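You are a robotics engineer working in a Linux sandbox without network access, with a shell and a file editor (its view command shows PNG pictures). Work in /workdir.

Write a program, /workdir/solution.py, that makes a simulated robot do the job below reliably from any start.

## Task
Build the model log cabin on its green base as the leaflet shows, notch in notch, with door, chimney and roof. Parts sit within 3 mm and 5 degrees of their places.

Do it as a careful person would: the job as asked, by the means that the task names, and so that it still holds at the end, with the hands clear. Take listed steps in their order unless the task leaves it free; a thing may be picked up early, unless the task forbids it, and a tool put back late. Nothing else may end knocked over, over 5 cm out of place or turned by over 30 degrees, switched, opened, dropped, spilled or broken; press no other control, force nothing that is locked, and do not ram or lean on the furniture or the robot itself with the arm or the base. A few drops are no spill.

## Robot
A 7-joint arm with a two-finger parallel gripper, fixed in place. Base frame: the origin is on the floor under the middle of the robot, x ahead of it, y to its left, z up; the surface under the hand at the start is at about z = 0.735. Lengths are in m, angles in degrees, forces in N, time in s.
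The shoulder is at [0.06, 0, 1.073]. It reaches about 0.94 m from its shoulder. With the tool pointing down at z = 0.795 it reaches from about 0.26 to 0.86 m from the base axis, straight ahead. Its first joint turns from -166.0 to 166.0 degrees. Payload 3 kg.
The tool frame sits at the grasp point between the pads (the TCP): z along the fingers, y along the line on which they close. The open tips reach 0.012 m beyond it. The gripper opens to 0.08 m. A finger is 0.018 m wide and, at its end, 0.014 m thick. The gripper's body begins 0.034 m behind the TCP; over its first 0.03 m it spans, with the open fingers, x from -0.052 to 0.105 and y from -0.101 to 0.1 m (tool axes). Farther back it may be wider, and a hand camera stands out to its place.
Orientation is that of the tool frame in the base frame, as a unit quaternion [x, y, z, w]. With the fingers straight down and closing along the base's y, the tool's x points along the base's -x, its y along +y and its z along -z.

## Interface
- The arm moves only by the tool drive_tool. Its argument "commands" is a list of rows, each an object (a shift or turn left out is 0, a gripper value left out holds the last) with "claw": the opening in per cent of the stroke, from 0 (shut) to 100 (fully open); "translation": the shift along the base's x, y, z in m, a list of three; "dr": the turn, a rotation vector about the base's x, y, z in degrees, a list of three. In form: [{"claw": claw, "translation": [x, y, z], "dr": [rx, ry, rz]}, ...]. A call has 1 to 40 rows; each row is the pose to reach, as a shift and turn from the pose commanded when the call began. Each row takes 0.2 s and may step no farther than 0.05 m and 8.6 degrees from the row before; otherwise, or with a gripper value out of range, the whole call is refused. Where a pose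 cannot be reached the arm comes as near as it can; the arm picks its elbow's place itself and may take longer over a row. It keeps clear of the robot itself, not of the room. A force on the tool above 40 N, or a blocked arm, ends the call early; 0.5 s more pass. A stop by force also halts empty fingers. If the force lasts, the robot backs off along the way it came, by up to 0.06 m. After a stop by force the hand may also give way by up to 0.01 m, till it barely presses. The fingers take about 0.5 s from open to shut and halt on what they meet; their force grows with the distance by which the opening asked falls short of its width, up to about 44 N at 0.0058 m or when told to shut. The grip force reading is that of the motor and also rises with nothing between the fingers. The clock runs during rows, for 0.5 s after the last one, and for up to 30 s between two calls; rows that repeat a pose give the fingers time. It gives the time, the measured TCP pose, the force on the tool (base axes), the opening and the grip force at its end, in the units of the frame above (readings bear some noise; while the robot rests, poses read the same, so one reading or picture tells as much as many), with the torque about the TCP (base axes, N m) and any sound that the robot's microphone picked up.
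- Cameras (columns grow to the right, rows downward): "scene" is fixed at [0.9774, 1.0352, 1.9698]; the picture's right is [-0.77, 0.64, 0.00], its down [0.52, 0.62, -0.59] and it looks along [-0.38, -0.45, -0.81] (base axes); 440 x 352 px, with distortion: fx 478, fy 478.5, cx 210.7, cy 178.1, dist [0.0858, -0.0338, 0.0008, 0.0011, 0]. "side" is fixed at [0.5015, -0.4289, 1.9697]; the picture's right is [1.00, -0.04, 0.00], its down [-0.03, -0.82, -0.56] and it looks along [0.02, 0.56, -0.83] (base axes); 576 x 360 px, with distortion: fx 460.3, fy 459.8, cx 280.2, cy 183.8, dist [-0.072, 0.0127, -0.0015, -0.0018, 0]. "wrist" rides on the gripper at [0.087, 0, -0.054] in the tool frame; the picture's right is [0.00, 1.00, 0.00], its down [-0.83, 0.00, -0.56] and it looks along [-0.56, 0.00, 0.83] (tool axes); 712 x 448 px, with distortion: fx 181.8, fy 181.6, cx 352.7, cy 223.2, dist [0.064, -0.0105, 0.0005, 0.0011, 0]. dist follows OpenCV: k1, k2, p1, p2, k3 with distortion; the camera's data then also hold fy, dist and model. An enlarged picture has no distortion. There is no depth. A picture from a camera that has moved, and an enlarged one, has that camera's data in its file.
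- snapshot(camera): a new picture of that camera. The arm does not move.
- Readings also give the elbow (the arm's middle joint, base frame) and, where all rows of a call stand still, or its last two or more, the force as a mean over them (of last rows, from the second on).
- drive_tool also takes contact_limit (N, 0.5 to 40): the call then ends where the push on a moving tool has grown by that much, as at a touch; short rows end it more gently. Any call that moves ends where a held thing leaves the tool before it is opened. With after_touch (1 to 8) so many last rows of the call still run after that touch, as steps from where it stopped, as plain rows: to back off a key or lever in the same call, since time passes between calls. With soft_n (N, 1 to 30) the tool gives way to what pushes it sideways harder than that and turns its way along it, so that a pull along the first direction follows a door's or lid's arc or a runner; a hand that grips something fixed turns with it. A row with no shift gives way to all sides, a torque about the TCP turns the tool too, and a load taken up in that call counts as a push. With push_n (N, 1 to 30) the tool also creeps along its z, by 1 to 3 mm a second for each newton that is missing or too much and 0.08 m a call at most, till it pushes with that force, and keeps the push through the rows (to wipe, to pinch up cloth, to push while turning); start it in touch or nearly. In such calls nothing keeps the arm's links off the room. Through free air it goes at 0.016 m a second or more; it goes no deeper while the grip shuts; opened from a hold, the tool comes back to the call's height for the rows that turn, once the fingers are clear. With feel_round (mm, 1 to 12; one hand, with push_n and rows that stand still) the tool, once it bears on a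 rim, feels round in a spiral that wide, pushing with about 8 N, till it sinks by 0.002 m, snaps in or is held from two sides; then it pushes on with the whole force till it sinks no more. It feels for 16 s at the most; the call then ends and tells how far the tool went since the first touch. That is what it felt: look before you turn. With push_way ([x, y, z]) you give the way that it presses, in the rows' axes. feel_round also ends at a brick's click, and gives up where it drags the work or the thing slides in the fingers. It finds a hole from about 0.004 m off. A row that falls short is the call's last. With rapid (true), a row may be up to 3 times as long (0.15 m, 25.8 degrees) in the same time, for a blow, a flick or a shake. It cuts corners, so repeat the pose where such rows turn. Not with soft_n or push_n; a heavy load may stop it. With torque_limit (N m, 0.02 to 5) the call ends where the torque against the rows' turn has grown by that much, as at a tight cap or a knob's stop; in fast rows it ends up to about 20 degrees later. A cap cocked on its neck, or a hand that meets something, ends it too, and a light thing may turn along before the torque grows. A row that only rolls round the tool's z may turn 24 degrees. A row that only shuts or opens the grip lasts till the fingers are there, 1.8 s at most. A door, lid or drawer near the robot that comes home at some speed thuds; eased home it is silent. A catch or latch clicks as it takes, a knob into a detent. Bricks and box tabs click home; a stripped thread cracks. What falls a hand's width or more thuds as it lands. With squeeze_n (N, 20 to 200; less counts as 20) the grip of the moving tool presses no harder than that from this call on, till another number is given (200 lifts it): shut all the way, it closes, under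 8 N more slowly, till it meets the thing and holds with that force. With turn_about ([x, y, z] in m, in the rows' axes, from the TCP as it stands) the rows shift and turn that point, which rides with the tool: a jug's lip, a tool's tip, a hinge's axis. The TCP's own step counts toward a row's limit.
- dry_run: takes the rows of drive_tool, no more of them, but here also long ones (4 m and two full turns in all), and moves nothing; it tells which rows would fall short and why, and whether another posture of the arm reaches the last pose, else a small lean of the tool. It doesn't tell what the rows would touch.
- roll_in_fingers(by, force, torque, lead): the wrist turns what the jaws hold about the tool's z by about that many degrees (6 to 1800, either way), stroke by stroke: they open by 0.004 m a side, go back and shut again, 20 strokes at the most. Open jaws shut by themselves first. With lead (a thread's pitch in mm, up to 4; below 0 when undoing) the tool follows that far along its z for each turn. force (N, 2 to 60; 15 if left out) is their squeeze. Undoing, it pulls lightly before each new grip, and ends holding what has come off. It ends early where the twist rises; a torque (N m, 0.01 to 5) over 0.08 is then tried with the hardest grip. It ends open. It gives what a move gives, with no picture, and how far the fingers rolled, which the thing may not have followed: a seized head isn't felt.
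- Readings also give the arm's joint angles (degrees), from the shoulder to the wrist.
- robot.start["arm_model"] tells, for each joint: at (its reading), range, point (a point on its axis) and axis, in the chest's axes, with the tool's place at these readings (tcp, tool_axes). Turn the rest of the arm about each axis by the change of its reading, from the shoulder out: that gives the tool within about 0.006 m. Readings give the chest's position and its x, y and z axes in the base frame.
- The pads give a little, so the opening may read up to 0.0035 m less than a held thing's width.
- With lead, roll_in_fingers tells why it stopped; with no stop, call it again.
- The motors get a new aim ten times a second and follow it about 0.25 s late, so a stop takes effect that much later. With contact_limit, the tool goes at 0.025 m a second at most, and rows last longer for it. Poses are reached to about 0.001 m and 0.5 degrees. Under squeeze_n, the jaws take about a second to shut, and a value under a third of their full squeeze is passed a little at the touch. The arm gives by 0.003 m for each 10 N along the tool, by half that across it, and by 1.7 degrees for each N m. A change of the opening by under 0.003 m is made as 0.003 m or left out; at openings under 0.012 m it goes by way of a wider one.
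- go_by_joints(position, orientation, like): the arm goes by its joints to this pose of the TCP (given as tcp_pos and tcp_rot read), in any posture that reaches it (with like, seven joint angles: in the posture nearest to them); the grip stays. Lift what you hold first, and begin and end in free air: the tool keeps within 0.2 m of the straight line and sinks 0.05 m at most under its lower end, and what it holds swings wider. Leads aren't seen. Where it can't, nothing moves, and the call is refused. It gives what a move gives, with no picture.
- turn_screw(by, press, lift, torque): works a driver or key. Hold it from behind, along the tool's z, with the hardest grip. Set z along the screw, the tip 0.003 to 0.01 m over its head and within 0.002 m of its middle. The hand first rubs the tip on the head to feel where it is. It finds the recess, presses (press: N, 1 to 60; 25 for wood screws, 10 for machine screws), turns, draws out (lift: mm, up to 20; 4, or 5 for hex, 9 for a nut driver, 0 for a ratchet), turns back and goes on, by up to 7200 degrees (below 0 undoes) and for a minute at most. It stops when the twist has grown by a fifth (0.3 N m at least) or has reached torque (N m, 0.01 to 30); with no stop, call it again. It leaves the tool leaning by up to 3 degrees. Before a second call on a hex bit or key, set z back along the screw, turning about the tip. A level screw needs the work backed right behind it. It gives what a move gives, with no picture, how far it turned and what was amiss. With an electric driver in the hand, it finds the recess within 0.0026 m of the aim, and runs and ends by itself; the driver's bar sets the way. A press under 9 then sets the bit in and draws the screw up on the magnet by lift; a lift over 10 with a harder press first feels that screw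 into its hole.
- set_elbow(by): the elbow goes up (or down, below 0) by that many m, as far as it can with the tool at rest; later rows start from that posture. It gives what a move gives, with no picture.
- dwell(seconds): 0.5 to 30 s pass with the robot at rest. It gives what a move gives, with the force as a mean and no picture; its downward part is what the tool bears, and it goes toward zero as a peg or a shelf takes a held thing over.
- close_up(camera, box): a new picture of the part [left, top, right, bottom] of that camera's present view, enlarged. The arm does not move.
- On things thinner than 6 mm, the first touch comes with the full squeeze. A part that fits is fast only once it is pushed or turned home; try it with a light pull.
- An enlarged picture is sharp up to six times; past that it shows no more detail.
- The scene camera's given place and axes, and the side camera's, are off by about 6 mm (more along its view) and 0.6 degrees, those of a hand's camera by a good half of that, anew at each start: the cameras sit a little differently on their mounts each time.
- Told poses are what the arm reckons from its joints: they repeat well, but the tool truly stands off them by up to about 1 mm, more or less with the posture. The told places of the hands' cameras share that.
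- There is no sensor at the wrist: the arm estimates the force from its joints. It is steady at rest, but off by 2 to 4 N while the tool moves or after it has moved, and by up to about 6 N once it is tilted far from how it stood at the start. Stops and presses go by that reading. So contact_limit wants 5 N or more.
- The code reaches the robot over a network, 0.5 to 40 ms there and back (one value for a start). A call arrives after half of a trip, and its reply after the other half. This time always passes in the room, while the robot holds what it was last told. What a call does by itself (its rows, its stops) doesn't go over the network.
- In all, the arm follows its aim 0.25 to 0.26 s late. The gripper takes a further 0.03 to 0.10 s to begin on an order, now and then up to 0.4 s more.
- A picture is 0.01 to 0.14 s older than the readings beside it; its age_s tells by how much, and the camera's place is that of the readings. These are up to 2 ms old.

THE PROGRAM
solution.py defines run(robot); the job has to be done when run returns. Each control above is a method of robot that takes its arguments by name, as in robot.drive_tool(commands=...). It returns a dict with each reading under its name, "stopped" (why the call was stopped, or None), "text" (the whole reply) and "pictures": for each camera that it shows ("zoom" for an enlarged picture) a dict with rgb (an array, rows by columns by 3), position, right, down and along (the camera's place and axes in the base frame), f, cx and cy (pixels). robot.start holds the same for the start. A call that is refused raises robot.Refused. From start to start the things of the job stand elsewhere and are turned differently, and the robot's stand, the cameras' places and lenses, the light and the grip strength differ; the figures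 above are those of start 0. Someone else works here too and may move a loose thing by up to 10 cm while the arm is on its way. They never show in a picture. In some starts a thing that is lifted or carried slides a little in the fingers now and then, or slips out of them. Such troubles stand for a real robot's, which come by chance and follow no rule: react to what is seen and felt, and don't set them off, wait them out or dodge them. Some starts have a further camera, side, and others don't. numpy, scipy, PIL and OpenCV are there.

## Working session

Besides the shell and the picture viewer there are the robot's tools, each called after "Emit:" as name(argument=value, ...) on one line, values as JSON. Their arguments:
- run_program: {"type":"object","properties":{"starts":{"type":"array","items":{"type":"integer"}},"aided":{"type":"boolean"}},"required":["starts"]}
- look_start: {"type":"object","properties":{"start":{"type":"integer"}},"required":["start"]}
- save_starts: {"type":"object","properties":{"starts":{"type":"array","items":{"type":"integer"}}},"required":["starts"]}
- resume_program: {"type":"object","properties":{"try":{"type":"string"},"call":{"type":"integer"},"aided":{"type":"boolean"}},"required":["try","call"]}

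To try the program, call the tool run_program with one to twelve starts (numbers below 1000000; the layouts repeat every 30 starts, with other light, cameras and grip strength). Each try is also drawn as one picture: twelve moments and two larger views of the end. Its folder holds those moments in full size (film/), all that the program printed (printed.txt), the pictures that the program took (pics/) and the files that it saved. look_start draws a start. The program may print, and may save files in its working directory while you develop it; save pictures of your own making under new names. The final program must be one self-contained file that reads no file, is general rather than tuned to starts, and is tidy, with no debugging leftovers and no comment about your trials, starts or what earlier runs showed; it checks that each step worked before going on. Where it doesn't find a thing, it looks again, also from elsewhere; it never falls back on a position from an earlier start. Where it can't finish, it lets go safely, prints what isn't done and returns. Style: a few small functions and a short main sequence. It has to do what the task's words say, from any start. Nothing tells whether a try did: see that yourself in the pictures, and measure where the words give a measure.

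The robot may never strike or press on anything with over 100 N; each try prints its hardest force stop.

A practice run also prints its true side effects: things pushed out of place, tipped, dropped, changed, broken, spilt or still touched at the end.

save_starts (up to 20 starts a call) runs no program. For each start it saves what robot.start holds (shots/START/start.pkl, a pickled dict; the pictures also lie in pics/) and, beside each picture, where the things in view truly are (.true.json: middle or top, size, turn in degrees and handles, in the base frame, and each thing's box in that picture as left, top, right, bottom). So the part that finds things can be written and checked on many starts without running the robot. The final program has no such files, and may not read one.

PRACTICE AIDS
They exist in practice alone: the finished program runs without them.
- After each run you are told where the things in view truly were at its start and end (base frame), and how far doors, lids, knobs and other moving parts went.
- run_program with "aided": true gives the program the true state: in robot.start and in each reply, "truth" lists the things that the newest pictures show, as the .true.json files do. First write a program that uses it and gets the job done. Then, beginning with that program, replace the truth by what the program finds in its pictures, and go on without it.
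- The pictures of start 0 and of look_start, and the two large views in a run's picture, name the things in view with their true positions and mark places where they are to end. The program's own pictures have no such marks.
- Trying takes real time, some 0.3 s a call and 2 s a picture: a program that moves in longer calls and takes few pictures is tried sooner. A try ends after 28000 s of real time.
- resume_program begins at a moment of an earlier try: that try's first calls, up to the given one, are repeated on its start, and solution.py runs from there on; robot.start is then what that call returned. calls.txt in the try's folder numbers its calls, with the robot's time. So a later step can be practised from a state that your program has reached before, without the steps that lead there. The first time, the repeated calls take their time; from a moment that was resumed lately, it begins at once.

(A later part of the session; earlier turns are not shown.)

```bash
cd /workdir && wc -l src/*.py && cat src/a_geom.py src/b_kit.py
```

```text
  187 src/a_geom.py
   86 src/b_kit.py
  221 src/c_view.py
  127 src/d_kin.py
  115 src/e_site.py
  184 src/f_plan.py
  246 src/g_job.py
   40 src/z_debug.py
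 1206 total
"""Builds the model log cabin.

Every thing is known as a solid model. The hand camera finds the models by their edges and colours. Each part
is then gripped in a way that is free of collisions at both ends, measured in the hand over its place,
lowered by feel, let go and checked.
"""
import collections
import contextlib
import functools
import itertools

import cv2
import numpy as np
from scipy.spatial import ConvexHull, cKDTree
from scipy.spatial.transform import Rotation

MM = 0.001
inv = np.linalg.inv
norm = np.linalg.norm


# ---------------------------------------------------------------- Poses and solids

def pose(at=(0, 0, 0), x=0.0, y=0.0, z=0.0):
    """A 4x4 pose: turned about x, then y, then z (degrees), and put at a point."""
    T = np.eye(4)
    T[:3, :3] = Rotation.from_euler("xyz", [x, y, z], degrees=True).as_matrix()
    T[:3, 3] = at
    return T


def shift(x=0.0, y=0.0, z=0.0):
    """A shift in mm, as a pose."""
    T = np.eye(4)
    T[:3, 3] = x * MM, y * MM, z * MM
    return T


def nudge(step):
    """The pose of a shift and a rotation vector (radians)."""
    T = np.eye(4)
    T[:3, :3] = cv2.Rodrigues(np.asarray(step[3:6], float))[0]
    T[:3, 3] = step[:3]
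    return T


def turn(A, B):
    """The rotation vector (degrees, base axes) that leads from one pose to another."""
    return Rotation.from_matrix(B[:3, :3] @ A[:3, :3].T).as_rotvec(degrees=True)


def near(A, B, distance, angle):
    """Whether two poses agree within so many mm and degrees."""
    return norm((A - B)[:3, 3]) < distance * MM and norm(turn(A, B)) < angle


def apply(T, points):
    return points @ T[:3, :3].T + T[:3, 3]


def unit(v):
    return v / np.maximum(norm(v, axis=-1, keepdims=True), 1e-12)


def block(x, y, z):
    """The corners of a box given by its spans in mm."""
    return np.array(list(itertools.product(x, y, z))) * MM


def bevelled(x, y, z, width, height):
    """A box whose edges at the second z are bevelled."""
    narrow = [np.add(span, (width, -width)) for span in (x, y)]
    return np.vstack([block(x, y, (z[0], z[1] - height * np.sign(z[1] - z[0]))), block(*narrow, z[1:])])


def slab(outline, thickness):
    """An outline of (x, z) in mm, drawn out along y."""
    return np.array([(x, y, z) for x, z in outline for y in (-thickness / 2, thickness / 2)]) * MM


def rod(x, radius, z):
    """A round piece along x, cut flat to the span z."""
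    lo, hi = np.arcsin(np.clip(np.array(z) / radius, -1, 1))
    angles = np.linspace(lo, hi, 1 + round((hi - lo) / np.pi * 12))
    return np.array([(end, side * radius * np.cos(a), radius * np.sin(a))
                     for end in x for side in (-1, 1) for a in angles]) * MM


def notched(half, radius, notch, width, cut, rest=(-99, 99)):
    """A log along x with notches at +-notch, where only the span of z named by cut is left."""
    ends = [-half, -notch - width / 2, -notch + width / 2, notch - width / 2, notch + width / 2, half]
    return [rod(ends[i:i + 2], radius, cut if i % 2 else rest) for i in range(5)]


def moved(T, solids):
    return [apply(T, corners) for corners in solids]


def mirrored(*solids):
    """The solids and their copies half a turn about z."""
    return [*solids, *moved(pose(z=180), solids)]


class Shape:
    """A union of convex solids, given as lists of corner points under the names of their paints."""

    def __init__(self, **paints):
        self.planes, samples, names = [], [], []
        for name, solids in paints.items():
            hulls = [ConvexHull(corners) for corners in solids]
            planes = [np.unique(h.equations.round(7), axis=0) for h in hulls]
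            edges = np.vstack([self.edge_samples(h) for h in hulls])
            point, n1, n2 = edges[:, 0], edges[:, 2], edges[:, 3]
            probes = [point + 0.2 * MM * (0.35 * unit(n1 + n2) + side * unit(n1 - n2)) for side in (-1, 1)]
            samples.append(edges[np.all([self.distance(p, planes) > 0 for p in probes], axis=0)])
            names += [name] * len(samples[-1])
            self.planes += planes
        self.point, self.tangent, self.n1, self.n2 = np.vstack(samples).transpose(1, 0, 2)
        self.paint = np.array([list(PAINTS).index(name) for name in names])
        self.sharp = np.sum(self.n1 * self.n2, axis=1) < 0.9
        self.inner = self.point - 3 * MM * unit(self.n1 + self.n2)
        self.corners = np.vstack([corners for solids in paints.values() for corners in solids])
        self.low, self.high = self.corners.min(0), self.corners.max(0)
        self.middle, self.radius = (self.low + self.high) / 2, norm(self.high - self.low) / 2

    @staticmethod
    def edge_samples(hull):
        """Rows of (point, tangent, the two faces' normals) along the edges of a hull."""
        rows = []
        for i, (triangle, neighbours) in enumerate(zip(hull.simplices, hull.neighbors)):
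            for k, j in enumerate(neighbours):
                n1, n2 = hull.equations[[i, j], :3]
                a, b = hull.points[np.delete(triangle, k)]
                if i < j and n1 @ n2 < 0.9999:
                    count = int(norm(b - a) / (2.5 * MM)) + 1
                    along = a + (b - a) * (np.arange(count)[:, None] + 0.5) / count
                    rows.append(np.stack(np.broadcast_arrays(along, unit(b - a), n1, n2), axis=1))
        return np.vstack(rows)

    def distance(self, points, planes=None):
        """About how far points (in the shape's frame) lie outside it; below 0 inside."""
        return np.min([(points @ p[:, :3].T + p[:, 3]).max(-1) for p in planes or self.planes], axis=0)

    def hides(self, points, eye):
        """Which points (in the shape's frame) it hides from the eye."""
        hidden = np.zeros(len(points), bool)
        for p in self.planes:
            outside = points @ p[:, :3].T + p[:, 3] + 0.15 * MM
            slope = (eye - points) @ p[:, :3].T + 1e-12
            cut = -outside / slope
            hidden |= np.where(slope < 0, cut, 0).max(1).clip(0) < np.where(slope > 0, cut, 1).min(1).clip(None, 1)
        return hidden

    def outline(self, eye):
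        """Indices of the edge samples that show from the eye (in the shape's frame)."""
        facing1, facing2 = (np.sum(n * (eye - self.point), axis=1) > 0 for n in (self.n1, self.n2))
        index = np.flatnonzero((facing1 ^ facing2) | (facing1 & self.sharp))
        return index[~self.hides(self.point[index], eye)]


def touches(a, A, b, B, margin):
    """Whether shape a at pose A comes within the margin of shape b at pose B."""
    if norm(apply(A, a.middle) - apply(B, b.middle)) > a.radius + b.radius + margin:
        return False
    for one, other, T in ((a, b, inv(B) @ A), (b, a, inv(A) @ B)):
        points = apply(T, one.point)
        points = points[np.all((points > other.low - margin) & (points < other.high + margin), axis=1)]
        if len(points) and other.distance(points).min() < margin:
            return True
    return False


def resting(shape, T):
    """The shape turned as by T, with its middle over the origin and its lowest point at z = 0."""
    return pose(-np.r_[apply(T, shape.middle)[:2], apply(T, shape.corners)[:, 2].min()]) @ T


# How well a Lab colour suits each paint: 0 or less not at all, 1 or more fully.
PAINTS = {
    "log": lambda L, a, b: np.minimum((a - 4) / 10, (b - 0.6 * a) / 6),
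    "red": lambda L, a, b: np.minimum((a - 10) / 10, (1.3 * a - b) / 6),
    "green": lambda L, a, b: (-a - 3) / 6,
    "pale": lambda L, a, b: (b - 2) / 8,
    "grey": lambda L, a, b: (24 - np.hypot(a, b)) / 10,
    "paper": lambda L, a, b: (28 - np.hypot(a, b)) / 8,
    "any": lambda L, a, b: np.ones_like(a),
}


# ---------------------------------------------------------------- The kit (mm)

def socket(x, y, height):
    """A rim with a lead-in round an opening of the given half sizes."""
    def wall(inner, length):
        outline = [(0, 0), (4.3, 0), (4.3, height), (1.5, height), (0, height - 1.5)]
        return slab([(inner + u, z) for u, z in outline], 2 * length + 8.6)
    return mirrored(wall(x, y), apply(pose(z=90), wall(y, x)))


@functools.cache
def fingers(gap):
    """The fingers in the tool's frame, opened by that many mm."""
    g = gap / 2
    return Shape(any=mirrored(
        block((-9, 9), (g, g + 14), (-5.6, 12)), block((-10.5, 10.5), (g + 13, g + 26), (-34, -22)),
        np.vstack([block((-9, 9), (g + 8, g + 15), [-5.6]), block((-10.5, 10.5), (g + 17, g + 26), [-22])])))


PALM = Shape(any=[np.vstack([block((-19, 19), (-101, 101), [-33]), block((-24, 24), (-106, 106), [-43]),
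                             block((-34, 34), (-106, 106), (-75, -107))]),
                  block((-56, -29), (-17, 17), (-87, -42)), block((-48, 48), (-48, 48), (-170, -105))])
CAMERA = Shape(any=[block((70, 118), (-20, 20), (-90, -45)), block((30, 80), (-10, 10), (-107, -68))])
BASE = Shape(
    green=[bevelled((-105.3, 132.4), (-92, 92), (-18, 0), 1.6, 3.5)],
    log=mirrored(*moved(shift(x=60) @ pose(z=90), notched(75, 12, 45, 25.3, (0, 5.6), (0, 99)))),
    grey=moved(shift(y=-67.1), socket(20.5, 4.5, 10)) + moved(shift(x=107.2), socket(15.5, 18.5, 12)))
MAT = Shape(grey=[block((-438, 438), (-148, 148), (0, 9)), *moved(shift(-392.5, 101.5, 9), socket(20.5, 4.5, 10))])
LEAFLET = Shape(paper=moved(shift(z=9) @ pose(x=-30), [block((-210, 210), (0, 1), (0, 297))]))
EASEL = Shape(any=moved(pose(z=90), [slab([(-10, 0), (147, 272), (155, 272), (200, 0)], 430)]))
LONG = Shape(log=notched(90, 12, 60, 25.4, (-5.6, 5.6)))
SHORT = Shape(log=notched(75, 12, 45, 25.4, (-5.6, 5.6)))
RIDGE = Shape(log=notched(85, 7.9, 60, 15.3, (-4.1, 4.1)))
GABLE = Shape(
    log=notched(83, 11.8, 45, 25.4, (-5.6, 99)),
    pale=mirrored(slab([(8.6, 5), (75.3, 5), (75.3, 14.3), (8.6, 51.2)], 14.5),
                  slab([(75.3, 5), (83, 5), (83, 19.7), (77.8, 19.7), (75.3, 14.3)], 14.5),
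                  block((0, 8.6), (-7.25, 7.25), (5, 43.3))),
    any=[block((-9, 9), (-7.5, 7.5), (18.3, 36.6))])
PANEL = Shape(
    green=[block((-82.5, 82.5), (-35, 35), (0, 4.8))],
    log=[bevelled((-70, 70), (-6, 6), (4.8, 17.8), 2, 2)],
    any=mirrored(bevelled((41, 51), (-20, 20), (0, -6.2), 2.5, 3)))
DOOR = Shape(red=[block((-20, 20), (-4, 4), (0, 58))], any=[block((-10.3, 10.3), (-4.3, 4.3), (35.8, 50.2))])
CHIMNEY = Shape(grey=[block((-15, 15), (-18, 18), (0, 121.6)), block((-17, 17), (-20, 20), (121.6, 129))],
                any=[block((-9, 9), (-12, 12), (128, 129.2))])

NAMES = {LONG: "long log", SHORT: "short log", RIDGE: "ridge pole", GABLE: "gable", PANEL: "roof panel",
         DOOR: "door", CHIMNEY: "chimney"}
LOGS = LONG, SHORT, RIDGE
UPRIGHT, CROSSWISE = np.eye(4), pose(z=90)
SURFACE, HIGH = 0.735, 0.37
TABLE = -27
COURSE = 11.3
HOVER, LIFT = 60, 40

# The leaflet's steps: each part with its seat, measured from the middle of the cabin on top of the base.
STEPS = [
    *[(LONG, shift(y=45 * side, z=course * COURSE)) if course % 2 else
      (SHORT, shift(x=60 * side, z=course * COURSE) @ CROSSWISE) for course in range(1, 6) for side in (1, -1)],
    (CHIMNEY, shift(x=107.2)), (DOOR, shift(y=-67.1)),
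    *[(GABLE, shift(x=60 * side, z=6 * COURSE) @ CROSSWISE) for side in (1, -1)],
    (RIDGE, shift(z=6 * COURSE + 47.4)),
    *[(PANEL, pose(z=side) @ shift(y=-44.2, z=6 * COURSE + 31.5) @ pose(x=28.95)) for side in (180, 0)]]


def log_pinches(width, *offsets):
    return [(shift(x=x * side) @ pose(x=roll), width)
            for x in offsets for side in (1, -1)[:1 + bool(x)] for roll in range(0, 180, 30)]


# Where each part can be pinched: the middle between the pads, with y as the line of closing, and the width.
PINCHES = {
    LONG: log_pinches(23, 0, 18, 36.6, 83),
    SHORT: log_pinches(23, 0, 20, 68),
    RIDGE: log_pinches(15, 0, 20, 38, 79),
    GABLE: [(shift(x=x, z=31 - abs(x) / 6), 14.5) for x in (0, 20, -20, 36, -36, 46, -46)],
    PANEL: [(shift(x=x, z=15), 12) for x in (0, 25, -25, 50, -50)],
    DOOR: [(shift(y=y, z=48) @ CROSSWISE, 40) for y in (0, 4, -4, 9.5, -9.5)],
    CHIMNEY: [(shift(z=z) @ way, width) for z in (110, 90) for way, width in ((UPRIGHT, 36), (CROSSWISE, 30))]}

# The ways in which parts can rest on the table, the proper one first.
RESTS = {shape: [UPRIGHT] for shape in NAMES} | {
    DOOR: [UPRIGHT, pose(x=90)], CHIMNEY: [UPRIGHT, pose(x=90), pose(y=90)]}
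```

```bash
cd /workdir && cat src/c_view.py src/d_kin.py
```

```text
# ---------------------------------------------------------------- Seeing

def edge_tensor(lab):
    """For each pixel the squared colour gradient, as a vector of twice its angle."""
    gx, gy = (cv2.Scharr(lab, cv2.CV_32F, dx, 1 - dx) / 32 for dx in (1, 0))
    return np.dstack([(gx * gx - gy * gy).sum(2), 2 * (gx * gy).sum(2)])


def paint_fits(lab):
    return np.clip([suits(*np.moveaxis(lab, -1, 0)) for suits in PAINTS.values()], 0, 1)


def sample(image, pixels):
    pixels = pixels.astype(np.float32)
    return cv2.remap(image, pixels[..., 0], pixels[..., 1], cv2.INTER_CUBIC, borderMode=cv2.BORDER_REPLICATE)


def camera_pose(picture):
    T = np.eye(4)
    T[:3] = np.column_stack([picture[key] for key in ("right", "down", "along", "position")])
    return T


class View:
    """An enlarged (so undistorted) picture, with its camera's pose and the things that hide others in it."""

    def __init__(self, picture, mount=np.eye(4), screens=()):
        self.f, self.centre = picture["f"], np.array([picture["cx"], picture["cy"]])
        self.T, self.screens = camera_pose(picture) @ mount, list(screens)
        self.lab = cv2.cvtColor(cv2.GaussianBlur(np.float32(picture["rgb"]) / 255, (0, 0), 0.9), cv2.COLOR_RGB2Lab)
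        self.tensor = edge_tensor(self.lab)

    def project(self, points):
        """Pixels and depths of points."""
        local = (points - self.T[:3, 3]) @ self.T[:3, :3]
        depth = np.maximum(local[..., 2:], 1e-3)
        return self.centre + self.f * local[..., :2] / depth, depth[..., 0]

    def holds(self, points):
        pixels = self.project(points)[0]
        return np.all((pixels > 3) & (pixels < np.array(self.lab.shape[1::-1]) - 4), axis=-1)

    def grain(self, T):
        """The size of a pixel at a pose."""
        return self.project(T[:3, 3])[1] / self.f

    def visible(self, shape, T, others=()):
        """Indices of the shape's edge samples that this view would show if it stood at T."""
        index = shape.outline(apply(inv(T), self.T[:3, 3]))
        index = index[self.holds(apply(T, shape.point[index]))]
        for screen, at in [*self.screens, *others]:
            back = inv(at)
            index = index[~screen.hides(apply(back @ T, shape.point[index]), apply(back, self.T[:3, 3]))]
        return index

    def edges_near(self, points, tangents, reach):
        """Searches across model edges. Gives each one's direction of search in space, and the
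        offsets (m) and strengths (0 to 1) of the picture's edges that run alike."""
        pixels, depth = self.project(points)
        along = unit(self.project(points + MM * tangents)[0] - pixels)
        normal = np.column_stack([-along[:, 1], along[:, 0]])
        count = int(min(reach * self.f / np.median(depth), 80)) + 4
        steps = np.arange(-count, count + 1)
        found = sample(self.tensor, pixels[:, None] + steps[:, None] * normal[:, None])
        nx, ny = normal.T[..., None]
        energy = found[..., 0] * (nx * nx - ny * ny) + found[..., 1] * 2 * nx * ny
        profile = np.sqrt(np.maximum(3 * energy - 2 * norm(found, axis=2), 0))
        before, peak, after = profile[:, :-2], profile[:, 1:-1], profile[:, 2:]
        strength = np.where((peak > before) & (peak >= after), peak ** 2 / (peak ** 2 + 1.5 ** 2), 0)
        offset = steps[1:-1] + np.clip((after - before) / np.maximum(2 * (2 * peak - before - after), 1e-6), -1, 1)
        best = np.argsort(-strength, axis=1)[:, :6]
        slant = -np.sum(normal * (pixels - self.centre), axis=1) / self.f
        across = np.column_stack([normal, slant]) @ self.T[:3, :3].T
        size = norm(across, axis=1, keepdims=True)
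        offset = np.take_along_axis(offset, best, 1) * depth[:, None] / self.f / size
        return across / size, offset, np.take_along_axis(strength, best, 1)


def levers(T, points, directions):
    """How far points go along their directions for a small step of the frame T."""
    directions = directions @ T[:3, :3]
    return np.hstack([directions, np.cross(apply(inv(T), points), directions)])


def best_step(rows, blur, slack, so_far):
    """The step that lays edge samples on the picture edges near them. rows: (levers, offsets, strengths)
    for each view. slack: how freely each of the step's values may go beyond the steps so far."""
    jacobian, offset, strength = (np.vstack(column) for column in zip(*rows))
    hold, step = np.diag((2 * blur / np.array(slack)) ** 2), np.zeros(len(slack))
    for _ in range(8):
        miss = offset - (jacobian @ step)[:, None]
        weight = strength * np.exp(-0.5 * (miss / blur) ** 2)
        weight /= weight.sum(1, keepdims=True) + 0.15
        step += np.linalg.solve((jacobian.T * weight.sum(1)) @ jacobian + hold,
                                jacobian.T @ (weight * miss).sum(1) - hold @ (so_far + step))
    return step


def blurs(doubt, grain):
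    """Ever finer tolerances, from the doubt about a pose down to a pixel."""
    return np.geomspace(doubt, grain, 2 + max(0, round(np.log2(doubt / grain))))


# How freely a fit may shift along and turn about the base's axes.
FREE = (0.02, 0.02, 0.02, 0.5, 0.5, 0.5)
LYING = (0.02, 0.02, 0.0005, 0.1, 0.1, 0.5)
STEADY = (0.02, 0.02, 0.002, 0.002, 0.002, 0.1)
LEVEL = (0.05, 0.05, 0.0002, 0.0005, 0.0005, 0.5)


def fit(shape, T, views, doubt=4 * MM, others=(), slack=FREE):
    """Moves a shape from about T till its edges lie on those in the pictures."""
    total, pivot = np.zeros(6), pose(apply(T, shape.middle))
    for blur in blurs(doubt, max(0.25 * MM, np.mean([view.grain(T) for view in views]))):
        rows = []
        for view in views:
            index = view.visible(shape, T, others)
            if len(index):
                points = apply(T, shape.point[index])
                across, *edges = view.edges_near(points, shape.tangent[index] @ T[:3, :3].T, 2.5 * blur)
                rows.append((levers(pivot, points, across), *edges))
        if rows:
            step = best_step(rows, blur, slack, total)
            T, total = pivot @ nudge(step) @ inv(pivot) @ T, total + step
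    return T


def balance(tangents):
    """Weights that let the few edges across a thing count about as much as the many along it."""
    weights = np.sum((tangents @ tangents.T) ** 8, axis=1) ** -0.7
    return weights / weights.sum()


def likeness(shape, T, views, others=()):
    """How well the pictures bear out the edges and paints of a shape at T, from 0 to 1."""
    total, count = 0.0, 20
    for view in views:
        index = view.visible(shape, T, others)
        if len(index) > 10:
            blur = max(0.35 * MM, view.grain(T))
            tangents = shape.tangent[index] @ T[:3, :3].T
            _, offset, strength = view.edges_near(apply(T, shape.point[index]), tangents, 3 * blur)
            edges = balance(tangents) @ np.max(strength * np.exp(-0.5 * (offset / blur) ** 2), axis=1)
            colours = paint_fits(sample(view.lab, view.project(apply(T, shape.inner[index]))[0][None])[0])
            total += len(index) * edges * colours[shape.paint[index], np.arange(len(index))].mean()
            count += len(index)
    return total / count


def search(view, ground, half, wanted):
    """Slides the outlines of shapes over the picture, rectified to a patch of ground with these half sizes.
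    wanted: (shape, its poses at the patch's origin, how many to find). Gives (score, shape, pose) for each."""
    cell = 2.5 * MM
    rim = int(max(norm(apply(T, shape.corners)[:, :2], axis=1).max() for shape, poses, _ in wanted for T in poses) / cell) + 2
    nx, ny = (int(h / cell) for h in half)
    xs, ys = (np.arange(-2 * (n + rim), 2 * (n + rim)) * cell / 2 - cell / 4 for n in (nx, ny))

    @functools.cache
    def level(height):
        points = apply(ground, np.dstack([*np.meshgrid(xs, ys), np.full((len(ys), len(xs)), height * MM)]))
        lab = sample(view.lab, view.project(points)[0])
        tensor = edge_tensor(lab)
        tensor = cv2.GaussianBlur(tensor / (norm(tensor, axis=2, keepdims=True) + 3 ** 2), (0, 0), 1.5)
        inside = view.holds(points)
        return [cv2.resize(m * inside, None, fx=0.5, fy=0.5, interpolation=cv2.INTER_AREA)
                for m in (tensor[..., 0], tensor[..., 1], *paint_fits(lab))]

    def window(point, channel):
        i, j = np.round(point[:2] / cell).astype(int) + rim
        return level(6 * round(point[2] / (6 * MM)))[channel][j:j + 2 * ny, i:i + 2 * nx]

    found = []
    for shape, poses, count in wanted:
        best, which = np.zeros((2, 2 * ny, 2 * nx), np.float32)
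        for k, T in enumerate(poses):
            index, weights = plan_outline(shape, tuple(T[2, :3].round(3)))
            tangents = shape.tangent[index] @ T[:3, :3].T
            angles = 2 * np.arctan2(tangents[:, 1], tangents[:, 0])
            edges, colours = np.zeros((2, *best.shape), np.float32)
            for point, angle, weight in zip(apply(T, shape.point[index]), angles, weights):
                cv2.scaleAdd(window(point, 0), -weight * np.cos(angle), edges, edges)
                cv2.scaleAdd(window(point, 1), -weight * np.sin(angle), edges, edges)
            for point, paint in zip(apply(T, shape.inner[index[::3]]), shape.paint[index[::3]]):
                colours += window(point, 2 + paint)
            score = edges * (colours / len(index[::3])) ** 2
            which[score > best] = k
            np.maximum(best, score, out=best)
        peaks = np.argwhere((best == cv2.dilate(best, np.ones((15, 15)))) & (best > 0.05))
        for j, i in sorted(peaks, key=lambda peak: -best[tuple(peak)])[:count]:
            found.append((best[j, i], shape, ground @ pose(((i - nx) * cell, (j - ny) * cell, 0)) @ poses[int(which[j, i])]))
    return found


@functools.cache
def plan_outline(shape, up):
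    """Some sixty edge samples that show when a shape is seen from far above, and their weights."""
    index = shape.outline(10 * np.array(up) + 0.01)
    index = index[(abs(shape.tangent[index] @ up) < 0.7) & (shape.point[index] @ up < 0.135)]
    index = np.random.default_rng(0).permutation(index)[:90]
    flat = shape.tangent[index] - np.outer(shape.tangent[index] @ up, up)
    return index, balance(unit(flat))


def calibrate(base, views):
    """Finds how the hand camera truly sits on its mount, from views of the base with the hand turned
    different ways. Gives the correction and the base's pose. Their heights share an unknown error."""
    total, mount = np.zeros(12), np.eye(4)
    for blur in [6 * MM, *blurs(6 * MM, 0.4 * MM)]:
        rows = []
        for view in views:
            index = view.visible(BASE, base)
            points = apply(base, BASE.point[index])
            across, *edges = view.edges_near(points, BASE.tangent[index] @ base[:3, :3].T, 2.5 * blur)
            rows.append((np.hstack([levers(base, points, across), -levers(view.T, points, across)]), *edges))
        step = best_step(rows, blur, (0.05, 0.05, 0.05, 1e-4, 1e-4, 0.5, 0.005, 0.005, 0.005, 0.02, 0.02, 0.02), total)
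        base, mount, total = base @ nudge(step[:6]), mount @ nudge(step[6:]), total + step
        for view in views:
            view.T = view.T @ nudge(step[6:])
    return mount, base


# ---------------------------------------------------------------- Moving

class Trouble(Exception):
    """A step did not work as planned."""


class Kinematics:
    """The arm's joints as the robot describes them at the start."""

    def __init__(self, start):
        model = start["arm_model"]
        self.zero, self.limits = np.radians(model["at"]), np.radians(model["range"]) + [0.06, -0.06]
        self.limits[3, 0] = 0.6
        self.points = np.array(model["point"]) + start["chest position"]
        self.axes = unit(np.array(model["axis"]))
        self.tool = pose(np.array(model["tcp"]) + start["chest position"])
        self.tool[:3, :3] = Rotation.from_matrix(np.transpose(model["tool_axes"])).as_matrix()
        self.shoulder = self.points[0]
        self.span = norm(np.diff(self.points[[1, 3, 4]], axis=0), axis=1).sum() + 0.088

    def forward(self, joints):
        """The tool's pose, and a point on and the direction of each joint's axis."""
        T, points, axes = np.eye(4), [], []
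        for point, axis, angle in zip(self.points, self.axes, joints - self.zero):
            points.append(apply(T, point))
            axes.append(T[:3, :3] @ axis)
            T[:3, :3] = T[:3, :3] @ cv2.Rodrigues(axis * angle)[0]
            T[:3, 3] += points[-1] - apply(T, point)
        return T @ self.tool, np.array(points), np.array(axes)

    def bearings(self, T):
        """About where the first and the last joint stand for tool poses."""
        heading = np.arctan2(T[..., 1, 3] - self.shoulder[1], T[..., 0, 3] - self.shoulder[0])
        lowest = self.limits[6].mean() - np.pi
        return heading, (heading - np.arctan2(-T[..., 0, 1], T[..., 1, 1]) - lowest) % (2 * np.pi) + lowest

    def solve(self, goal, joints=None):
        """Joint angles with the elbow up (or near those given) that put the tool at a pose, or None."""
        if joints is None:
            heading, twist = self.bearings(goal)
            joints = np.array([heading, 0.4, 0, 1.9, 0, 0.8, twist])
        for count in range(30):
            T, points, axes = self.forward(joints)
            miss = np.r_[goal[:3, 3] - T[:3, 3], 0.3 * cv2.Rodrigues(goal[:3, :3] @ T[:3, :3].T)[0][:, 0]]
            if norm(miss) < 0.3 * MM and count > 3:
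                return joints
            J = np.hstack([np.cross(axes, T[:3, 3] - points), 0.3 * axes]).T
            back = J.T @ inv(J @ J.T + 1e-5 * np.eye(6))
            ease = -joints * [0, 0, 0.5, 0, 0.1, 0, 0] * (count < 12)
            step = back @ (miss - J @ ease) + ease
            joints = np.clip(joints + step / max(1, abs(step).max() / 0.4), *self.limits.T)
        return None


class Arm(Kinematics):
    """The robot's controls, with the last readings."""

    def __init__(self, robot):
        super().__init__(robot.start)
        self.robot, self.mount, self.load = robot, np.eye(4), None
        self.read(robot.start)
        self.lens = robot.start["pictures"]["wrist"]
        self.eye = inv(self.T) @ camera_pose(self.lens)

    def read(self, reply):
        self.T = pose(reply["tcp_pos"])
        self.T[:3, :3] = Rotation.from_quat(reply["tcp_rot"]).as_matrix()
        self.joints, self.gap = np.radians(reply["joint angles"]), reply["finger_gap"] / MM
        return reply["stopped"]

    def call(self, control, **arguments):
        """Runs a control. Gives the reason if it was stopped."""
        try:
            return self.read(control(**arguments))
        except self.robot.Refused as refusal:
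            raise Trouble(f"the robot refused a move: {refusal}") from None

    def reach(self, goal, stride=0.03, **options):
        """Goes straight toward a pose. Gives the reason if it was stopped."""
        way, spin = (goal - self.T)[:3, 3], turn(self.T, goal)
        count = int(max(norm(way) / stride, norm(spin) / 6)) + 1
        rows = [{"translation": (way * k / count).tolist(), "dr": (spin * k / count).tolist()}
                for k in [*range(1, count + 1), count]]
        return self.call(self.robot.drive_tool, commands=rows, **options)

    def move(self, goal, **options):
        """Goes straight to a pose."""
        stopped = self.reach(goal, **options)
        if stopped or not near(self.T, goal, 3, 2):
            raise Trouble(stopped or "the arm fell short")

    def swing(self, joints):
        """Goes by the joints."""
        goal = self.forward(joints)[0]
        stopped = self.call(self.robot.go_by_joints, position=goal[:3, 3].tolist(), like=np.degrees(joints).tolist(),
                            orientation=Rotation.from_matrix(goal[:3, :3]).as_quat().tolist())
        if stopped:
            raise Trouble(stopped)

    def open(self, gap):
        """Drives the fingers to a gap in mm."""
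        if abs(gap - self.gap) > 1:
            self.call(self.robot.drive_tool, commands=[{"claw": min(gap / 0.8, 100)}])

    def grip(self, shape, held, width):
        """Shuts the fingers on a part of that width."""
        self.open(0)
        if abs(self.gap - width) > 3:
            raise Trouble(f"the fingers missed the {NAMES[shape]}")
        self.load = shape, held

    def release(self, gap):
        self.load = None
        self.open(gap)

    def look(self, points):
        """An enlarged view of the points, from the hand."""
        lens = self.lens
        local = apply(inv(self.T @ self.eye @ self.mount), points)
        flat = np.clip(local[:, :2] / np.maximum(local[:, 2:], 0.01), -1.8, 1.8)
        pixels = flat * lens["f"] * (1 + lens["dist"][0] * np.sum(flat ** 2, axis=1, keepdims=True))
        pixels, size = pixels + (lens["cx"], lens["cy"]), np.array(lens["rgb"].shape[1::-1])
        box = np.r_[np.clip(pixels.min(0) - 12, 0, size - 40), np.clip(pixels.max(0) + 12, 39, size - 1)]
        picture = self.robot.close_up(camera="wrist", box=box.astype(int).tolist())["pictures"]["zoom"]
        return View(picture, self.mount, [(fingers(round(self.gap)), self.T), (PALM, self.T @ shift(z=-2))])
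```

```bash
cd /workdir && cat src/e_site.py src/f_plan.py
```

```text
# ---------------------------------------------------------------- Knowing the table

SLIDES = [(x, z, tilt) for x, z in ((0, 0), (8, 0), (-8, 0), (0, 6)) for tilt in (0, 8, -8)]
TOPS = {MAT: 9 * MM, BASE: -TABLE * MM}
ROLLS = [pose(x=angle) for angle in range(0, 180, 30)]
NEAR_MISSES = {LONG: ROLLS, SHORT: ROLLS, RIDGE: ROLLS, PANEL: [pose(x=angle) for angle in (0, -15, 15)]}


def measure(shape, guesses, view, others, doubt=4 * MM, slack=FREE):
    """The likeness and pose of the best fit that starts from one of the guesses."""
    fits = [fit(shape, T, [view], doubt, others, slack) for T in guesses]
    return max(((likeness(shape, T, [view], others), T) for T in fits), key=lambda found: found[0])


def alike(shape, T):
    """Poses that a part seen roughly at T may truly have."""
    return [T @ change for change in NEAR_MISSES.get(shape, [UPRIGHT])]


def twins(shape, T):
    """The poses in which a part looks just as at T."""
    return [T @ pose(x=x, z=z) for x in (0, 180)[:1 + (shape in LOGS)] for z in (0, 180)]


@functools.cache
def resting_poses(shape):
    return [resting(shape, pose(z=angle) @ rest)
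            for rest in RESTS[shape] for angle in range(0, 180 if rest is UPRIGHT else 360, 4)]


def shadow(shape, T):
    return cv2.convexHull(np.float32(apply(T, shape.corners)[:, :2] / MM))


def overlap(a, b):
    """The share of the smaller of two things that the other covers, seen from above."""
    a, b = shadow(*a), shadow(*b)
    return cv2.intersectConvexConvex(a, b)[0] / min(cv2.contourArea(a), cv2.contourArea(b))


class Site:
    """Where things stand: the base, the mat and the leaflet, the parts built in and the loose ones."""

    def __init__(self, base):
        self.base, self.fixtures, self.built = base, [], []
        self.sightings, self.loose, self.focus = [], [], base[:3, 3]

    @property
    def floor(self):
        return self.base[2, 3] + TABLE * MM

    @property
    def fixed(self):
        return [(BASE, self.base), *self.fixtures, *[(shape, self.base @ seat) for shape, seat in self.built]]

    def things(self, but=None):
        return self.fixed + [part for part in self.loose if part is not but]

    def ground(self, points):
        """The height of the table, the mat or the base's plate under each point."""
        heights = np.full(len(points), self.floor)
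        for shape, at in self.fixed[::-1]:
            if shape in TOPS:
                local = apply(inv(at), points)[:, :2]
                heights[np.all((local > shape.low[:2]) & (local < shape.high[:2]), axis=1)] = self.floor + TOPS[shape]
        return heights

    def grounded(self, shape, T, view):
        """Slides a pose along the line of sight till the part rests on the ground."""
        points, ray = apply(T, shape.point), (T - view.T)[:3, 3]
        return pose(ray * np.max(self.ground(points) - points[:, 2]) / ray[2]) @ T

    def plausible(self, shape, T):
        """Whether a part could stand at T without being sunk in the table or in a fixed thing."""
        inner = apply(T, shape.inner[::8])
        sunk = [other.distance(apply(inv(at), inner)) < -MM for other, at in self.fixed if other is not MAT]
        return np.mean(np.any([inner[:, 2] < self.floor - 2 * MM, *sunk], axis=0)) < 0.15

    def forget(self, gone):
        self.sightings = [(score, part) for score, part in self.sightings if not gone(part)]
        self.choose()

    def note(self, score, shape, T):
        """Records a sighting. A log is taken to lie on one of its twelve flat sides."""
        if shape in LOGS:
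            roll = np.degrees(np.arctan2(T[2, 1], T[2, 2]))
            T = T @ pose(x=30 * round(roll / 30) - roll)
        self.sightings.append((score, (shape, T)))
        self.choose()
        return self.sightings[-1][1]

    def holds(self, part):
        return any(part is other for other in self.loose)

    def choose(self):
        """Takes the best sightings that don't share a place as the loose parts."""
        left, self.loose = [shape for shape, _ in STEPS[len(self.built):]], []
        for _, part in sorted(self.sightings, key=lambda sighting: -sighting[0]):
            if part[0] in left and all(overlap(part, other) < 0.35 for other in self.loose):
                left.remove(part[0])
                self.loose.append(part)

    def study(self, view, middle, half):
        """Searches a patch of the table (mm in the cabin's frame) for the parts that are still needed."""
        needed = [shape for shape, _ in STEPS[len(self.built):]]
        wanted = [(shape, resting_poses(shape), needed.count(shape) + 9) for shape in NAMES if shape in needed]
        for _, shape, T in search(view, self.base @ shift(*middle, TABLE + 5), np.array(half) * MM, wanted):
            score, T = measure(shape, [self.grounded(shape, T, view)], view, self.fixtures, slack=LYING)
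            if score > 0.15 and self.plausible(shape, T):
                T = measure(shape, alike(shape, self.grounded(shape, T, view)), view, self.fixtures, 3 * MM, LYING)[1]
                score, T = measure(shape, [self.grounded(shape, T, view)], view, self.fixtures, 2 * MM, LYING)
                if shape in (*LOGS, PANEL) or abs(T[2, :3]).max() > 0.985:
                    self.note(score * view.holds(apply(T, shape.point)).mean() ** 3, shape, T)


# ---------------------------------------------------------------- Planning

def clear(movers, things, floor, margin=1.5 * MM):
    """Whether the moving shapes keep a margin to the things and the table."""
    return (all(apply(T, shape.corners)[:, 2].min() > floor + margin for shape, T in movers)
            and not any(touches(*mover, *thing, margin) for mover in movers for thing in things))


def hand_at(T, gap):
    return [(fingers(round(gap)), T), (PALM, T), (CAMERA, T)]


def arm_clear(arm, joints, things, floor):
    """Whether the forearm and the wrist, taken as a row of balls, keep off the tall things and the table."""
    tool, points, _ = arm.forward(joints)
    balls = np.vstack([np.linspace(points[3], points[4], 6), (tool @ shift(z=-200))[:3, 3]])
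    return balls[:, 2].min() > floor + 0.09 and all(
        shape.distance(apply(inv(T), balls)).min() > 0.08 for shape, T in things if shape in (EASEL, CHIMNEY))


@functools.cache
def grips(shape):
    """Every way to hold a part: the tool's poses in the part's frame, the widths held and how awkward each is."""
    best = PINCHES[shape][0][0]
    rows = [(at @ pose(y=pitch) @ pose(z=side) @ shift(z=-depth), width, 15 * norm((at - best)[:3, 3]) + depth / 15)
            for at, width in PINCHES[shape] for pitch in range(0, 360, 15) for side in (0, 180) for depth in (4, 8)]
    return [np.array(column) for column in zip(*rows)]


def strain(arm, T):
    """How awkward tool poses are for the arm; infinite where they are plainly out of its reach."""
    lean = np.degrees(np.arccos(np.clip(-T[..., 2, 2], -1, 1)))
    twist = abs(arm.bearings(T)[1] - arm.limits[6].mean())
    stretch = norm((T @ shift(z=-207))[..., :3, 3] - arm.shoulder, axis=-1)
    return np.where((lean < 62) & (stretch < arm.span), lean / 40 + (twist / np.pi) ** 4, np.inf)


def opening(arm, site, grip, part, gaps, but=None):
    """The first of the gaps with which the hand has room to take or leave a part by this grip, or None."""
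    T, things = part[1] @ grip, [part, *site.things(but)]
    if not clear(hand_at(T, gaps[-1]), things, site.floor):
        return None
    joints = arm.solve(T)
    if (joints is None or not arm_clear(arm, joints, things, site.floor)
            or any(arm.solve(away, joints) is None for away in (T @ shift(z=-HOVER), shift(z=LIFT) @ T))
            or not all(clear(hand_at(shift(z=rise) @ T, gaps[-1]), things[1:], site.floor) for rise in (10, 25, LIFT))):
        return None
    for gap in gaps:
        if all(clear(hand_at(T @ shift(z=-back), gap), things, site.floor) for back in range(0, HOVER + 1, 10)):
            return gap
    return None


def release_gap(arm, site, grip, part, width, but=None):
    return opening(arm, site, grip, part, [width + 10, width + 5], but)


Plan = collections.namedtuple("Plan", "cost part tool gap grip width")


def choose_grip(arm, site, part, goals):
    """The easiest way to take a part such that it can be set at one of the goals, or None.
    A log may be taken a little askew, since it turns to lie flat against the pads."""
    shape, T = part
    rolls = np.array([0, 6, -6, 12, -12] if shape in LOGS else [0])
    starts = np.array([T @ pose(x=roll) for roll in rolls])
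    poses, widths, awkward = grips(shape)
    costs = strain(arm, starts[:, None] @ poses) + awkward + abs(rolls[:, None]) / 20
    usable = np.flatnonzero(np.isfinite(costs).any(0))
    costs = costs[:, None, usable] + strain(arm, np.array(goals)[:, None] @ poses[usable])
    taking = functools.cache(lambda i, k: opening(arm, site, poses[k], (shape, starts[i]), widths[k] + [16, 10, 7], part))
    leaving = functools.cache(lambda j, k: release_gap(arm, site, poses[k], (shape, goals[j]), widths[k], part))
    order = np.argsort(costs, axis=None)[:np.isfinite(costs).sum()]
    for i, j, n in zip(*np.unravel_index(order, costs.shape)):
        k = usable[n]
        if taking(i, k) and leaving(j, k):
            return Plan(costs[i, j, n], part, starts[i] @ poses[k], taking(i, k), poses[k], widths[k])
    return None


def free_places(site, shape, rest, but, count=4):
    """Frames on the mat where a part that rests in this way has most room."""
    mat, outline, places = site.fixtures[0][1], apply(resting(shape, rest), shape.point[::10]), []
    others = cKDTree(np.vstack([apply(T, other.point[::4])[:, :2] for other, T in site.things(but) if other is not MAT]))
    for way in (UPRIGHT, CROSSWISE):
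        room = (MAT.high - abs(apply(way, outline)).max(0))[:2] / MM - 20
        for x, y in itertools.product(*(np.linspace(-r, r, int(r / 8) + 1) for r in room)):
            T = mat @ shift(x, y, 9) @ way
            if site.ground(T[None, :3, 3])[0] < site.base[2, 3] - MM:
                places.append((others.query(apply(T, outline)[:, :2])[0].min(), T))
    chosen = []
    for room, T in sorted(places, key=lambda place: -place[0]):
        if room > 15 * MM and len(chosen) < count and not any(near(T, other, 60, 45) for other in chosen):
            chosen.append(T)
    return [T @ pose(z=half_turn) for T in chosen for half_turn in (0, 180)]


def destinations(site, shape, seat, but=None):
    """Lists of poses to bring a part to, the best first: its seat, else a free place on the mat where it
    lies more nearly as it should. A log that is let go just past a flat side rolls on to that side."""
    if seat is not None:
        yield twins(shape, site.base @ seat)
    for rest in RESTS[shape]:
        places = [place @ resting(shape, rest) for place in free_places(site, shape, rest, but)]
        if places and shape not in LOGS:
            yield [shift(z=0.5) @ place for place in places]
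        elif places:
            for roll, rise in itertools.product((0, 8, 30, 38, 60, 68, 90), (0.5, 4)):
                yield [shift(z=rise) @ place @ pose(x=x) for place in places for x in {roll, -roll, 180 + roll, 180 - roll}]


def choose_part(arm, site, shape, seat):
    """The plan for the part of this shape that is easiest to bring nearer to the seat."""
    parts = [part for part in site.loose if part[0] is shape]
    for goals in destinations(site, shape, seat) if parts else ():
        plans = [plan for part in parts if (plan := choose_grip(arm, site, part, goals))]
        if plans:
            return min(plans, key=lambda plan: plan.cost)
    raise Trouble(f"no {NAMES[shape]} " + ("can be gripped" if parts else "is in sight"))


def choose_goal(arm, site, seat):
    """The best pose to which the part in the hand can be brought."""
    shape, held = arm.load
    for goals in destinations(site, shape, seat):
        for goal in sorted(goals, key=lambda goal: strain(arm, goal @ inv(held))):
            if np.isfinite(strain(arm, goal @ inv(held))) and release_gap(arm, site, inv(held), (shape, goal), arm.gap):
                return goal
    raise Trouble(f"there is no place for the {NAMES[shape]}")


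def find_route(arm, site, goal):
    """A free way for the hand and its load: straight up, across by the joints and straight down.
    Gives the pose at the top and the joint angles at the corners of the crossing."""
    things, last = site.things(), arm.solve(goal)

    def free(joints):
        T = arm.forward(joints)[0]
        movers = hand_at(T, arm.gap) + ([(arm.load[0], T @ arm.load[1])] if arm.load else [])
        return clear(movers, things, site.floor, 10 * MM) and arm_clear(arm, joints, things, site.floor)

    def crossing(a, b):
        span = norm((arm.forward(a)[0] - arm.forward(b)[0])[:3, 3]) + 0.12 * abs(a - b).max()
        return all(map(free, np.linspace(a, b, int(span / 0.015) + 2)))

    def drawn_in(T, by):
        return pose(by * unit((arm.shoulder - T[:3, 3]) * [1, 1, 0])) @ T

    for rise, back in itertools.product((0, 0.02, 0.04, 0.07, 0.11, 0.16, 0.24, 0.33), (0, 0.06, 0.15)):
        height = max(arm.T[2, 3], goal[2, 3]) + rise
        up, down = (pose((0, 0, height - T[2, 3])) @ T for T in (arm.T, goal))
        corners = [arm.solve(up, arm.joints), *[arm.solve(drawn_in(T, back)) for T in (up, down) if back],
                   last, arm.solve(down, last)]
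        if all(joints is not None for joints in corners):
            del corners[-2]
            if all(map(crossing, corners, corners[1:])):
                return up, corners
    raise Trouble("there is no free way")


def travel(arm, site, goal):
    """Takes the hand to a pose by a free way."""
    if not near(arm.T, goal, 20, 8):
        up, corners = find_route(arm, site, goal)
        if not near(arm.T, up, 3, 1):
            arm.move(up)
        for a, b in zip(corners, corners[1:]):
            span = norm((arm.forward(a)[0] - arm.forward(b)[0])[:3, 3])
            for joints in np.linspace(a, b, int(span / 0.25) + 2)[1:]:
                arm.swing(joints)
    if not near(arm.T, goal, 3, 1):
        arm.move(goal)


def overlook(arm, site, point, height, yaw):
    """Brings the hand about that high over a point, with the camera looking toward the yaw."""
    outward = unit((point - arm.shoulder) * [1, 1, 0])
    for back, rise in itertools.product((0, 0.06, -0.06, 0.12, 0.18, 0.25), (0, 0.08, 0.16)):
        T = pose(point - back * outward + (0, 0, height + rise), y=180, z=yaw)
        if arm.solve(T) is not None and clear(hand_at(T, arm.gap), site.things(), site.floor, 20 * MM):
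            return travel(arm, site, T)
    raise Trouble("a place cannot be looked at")
```

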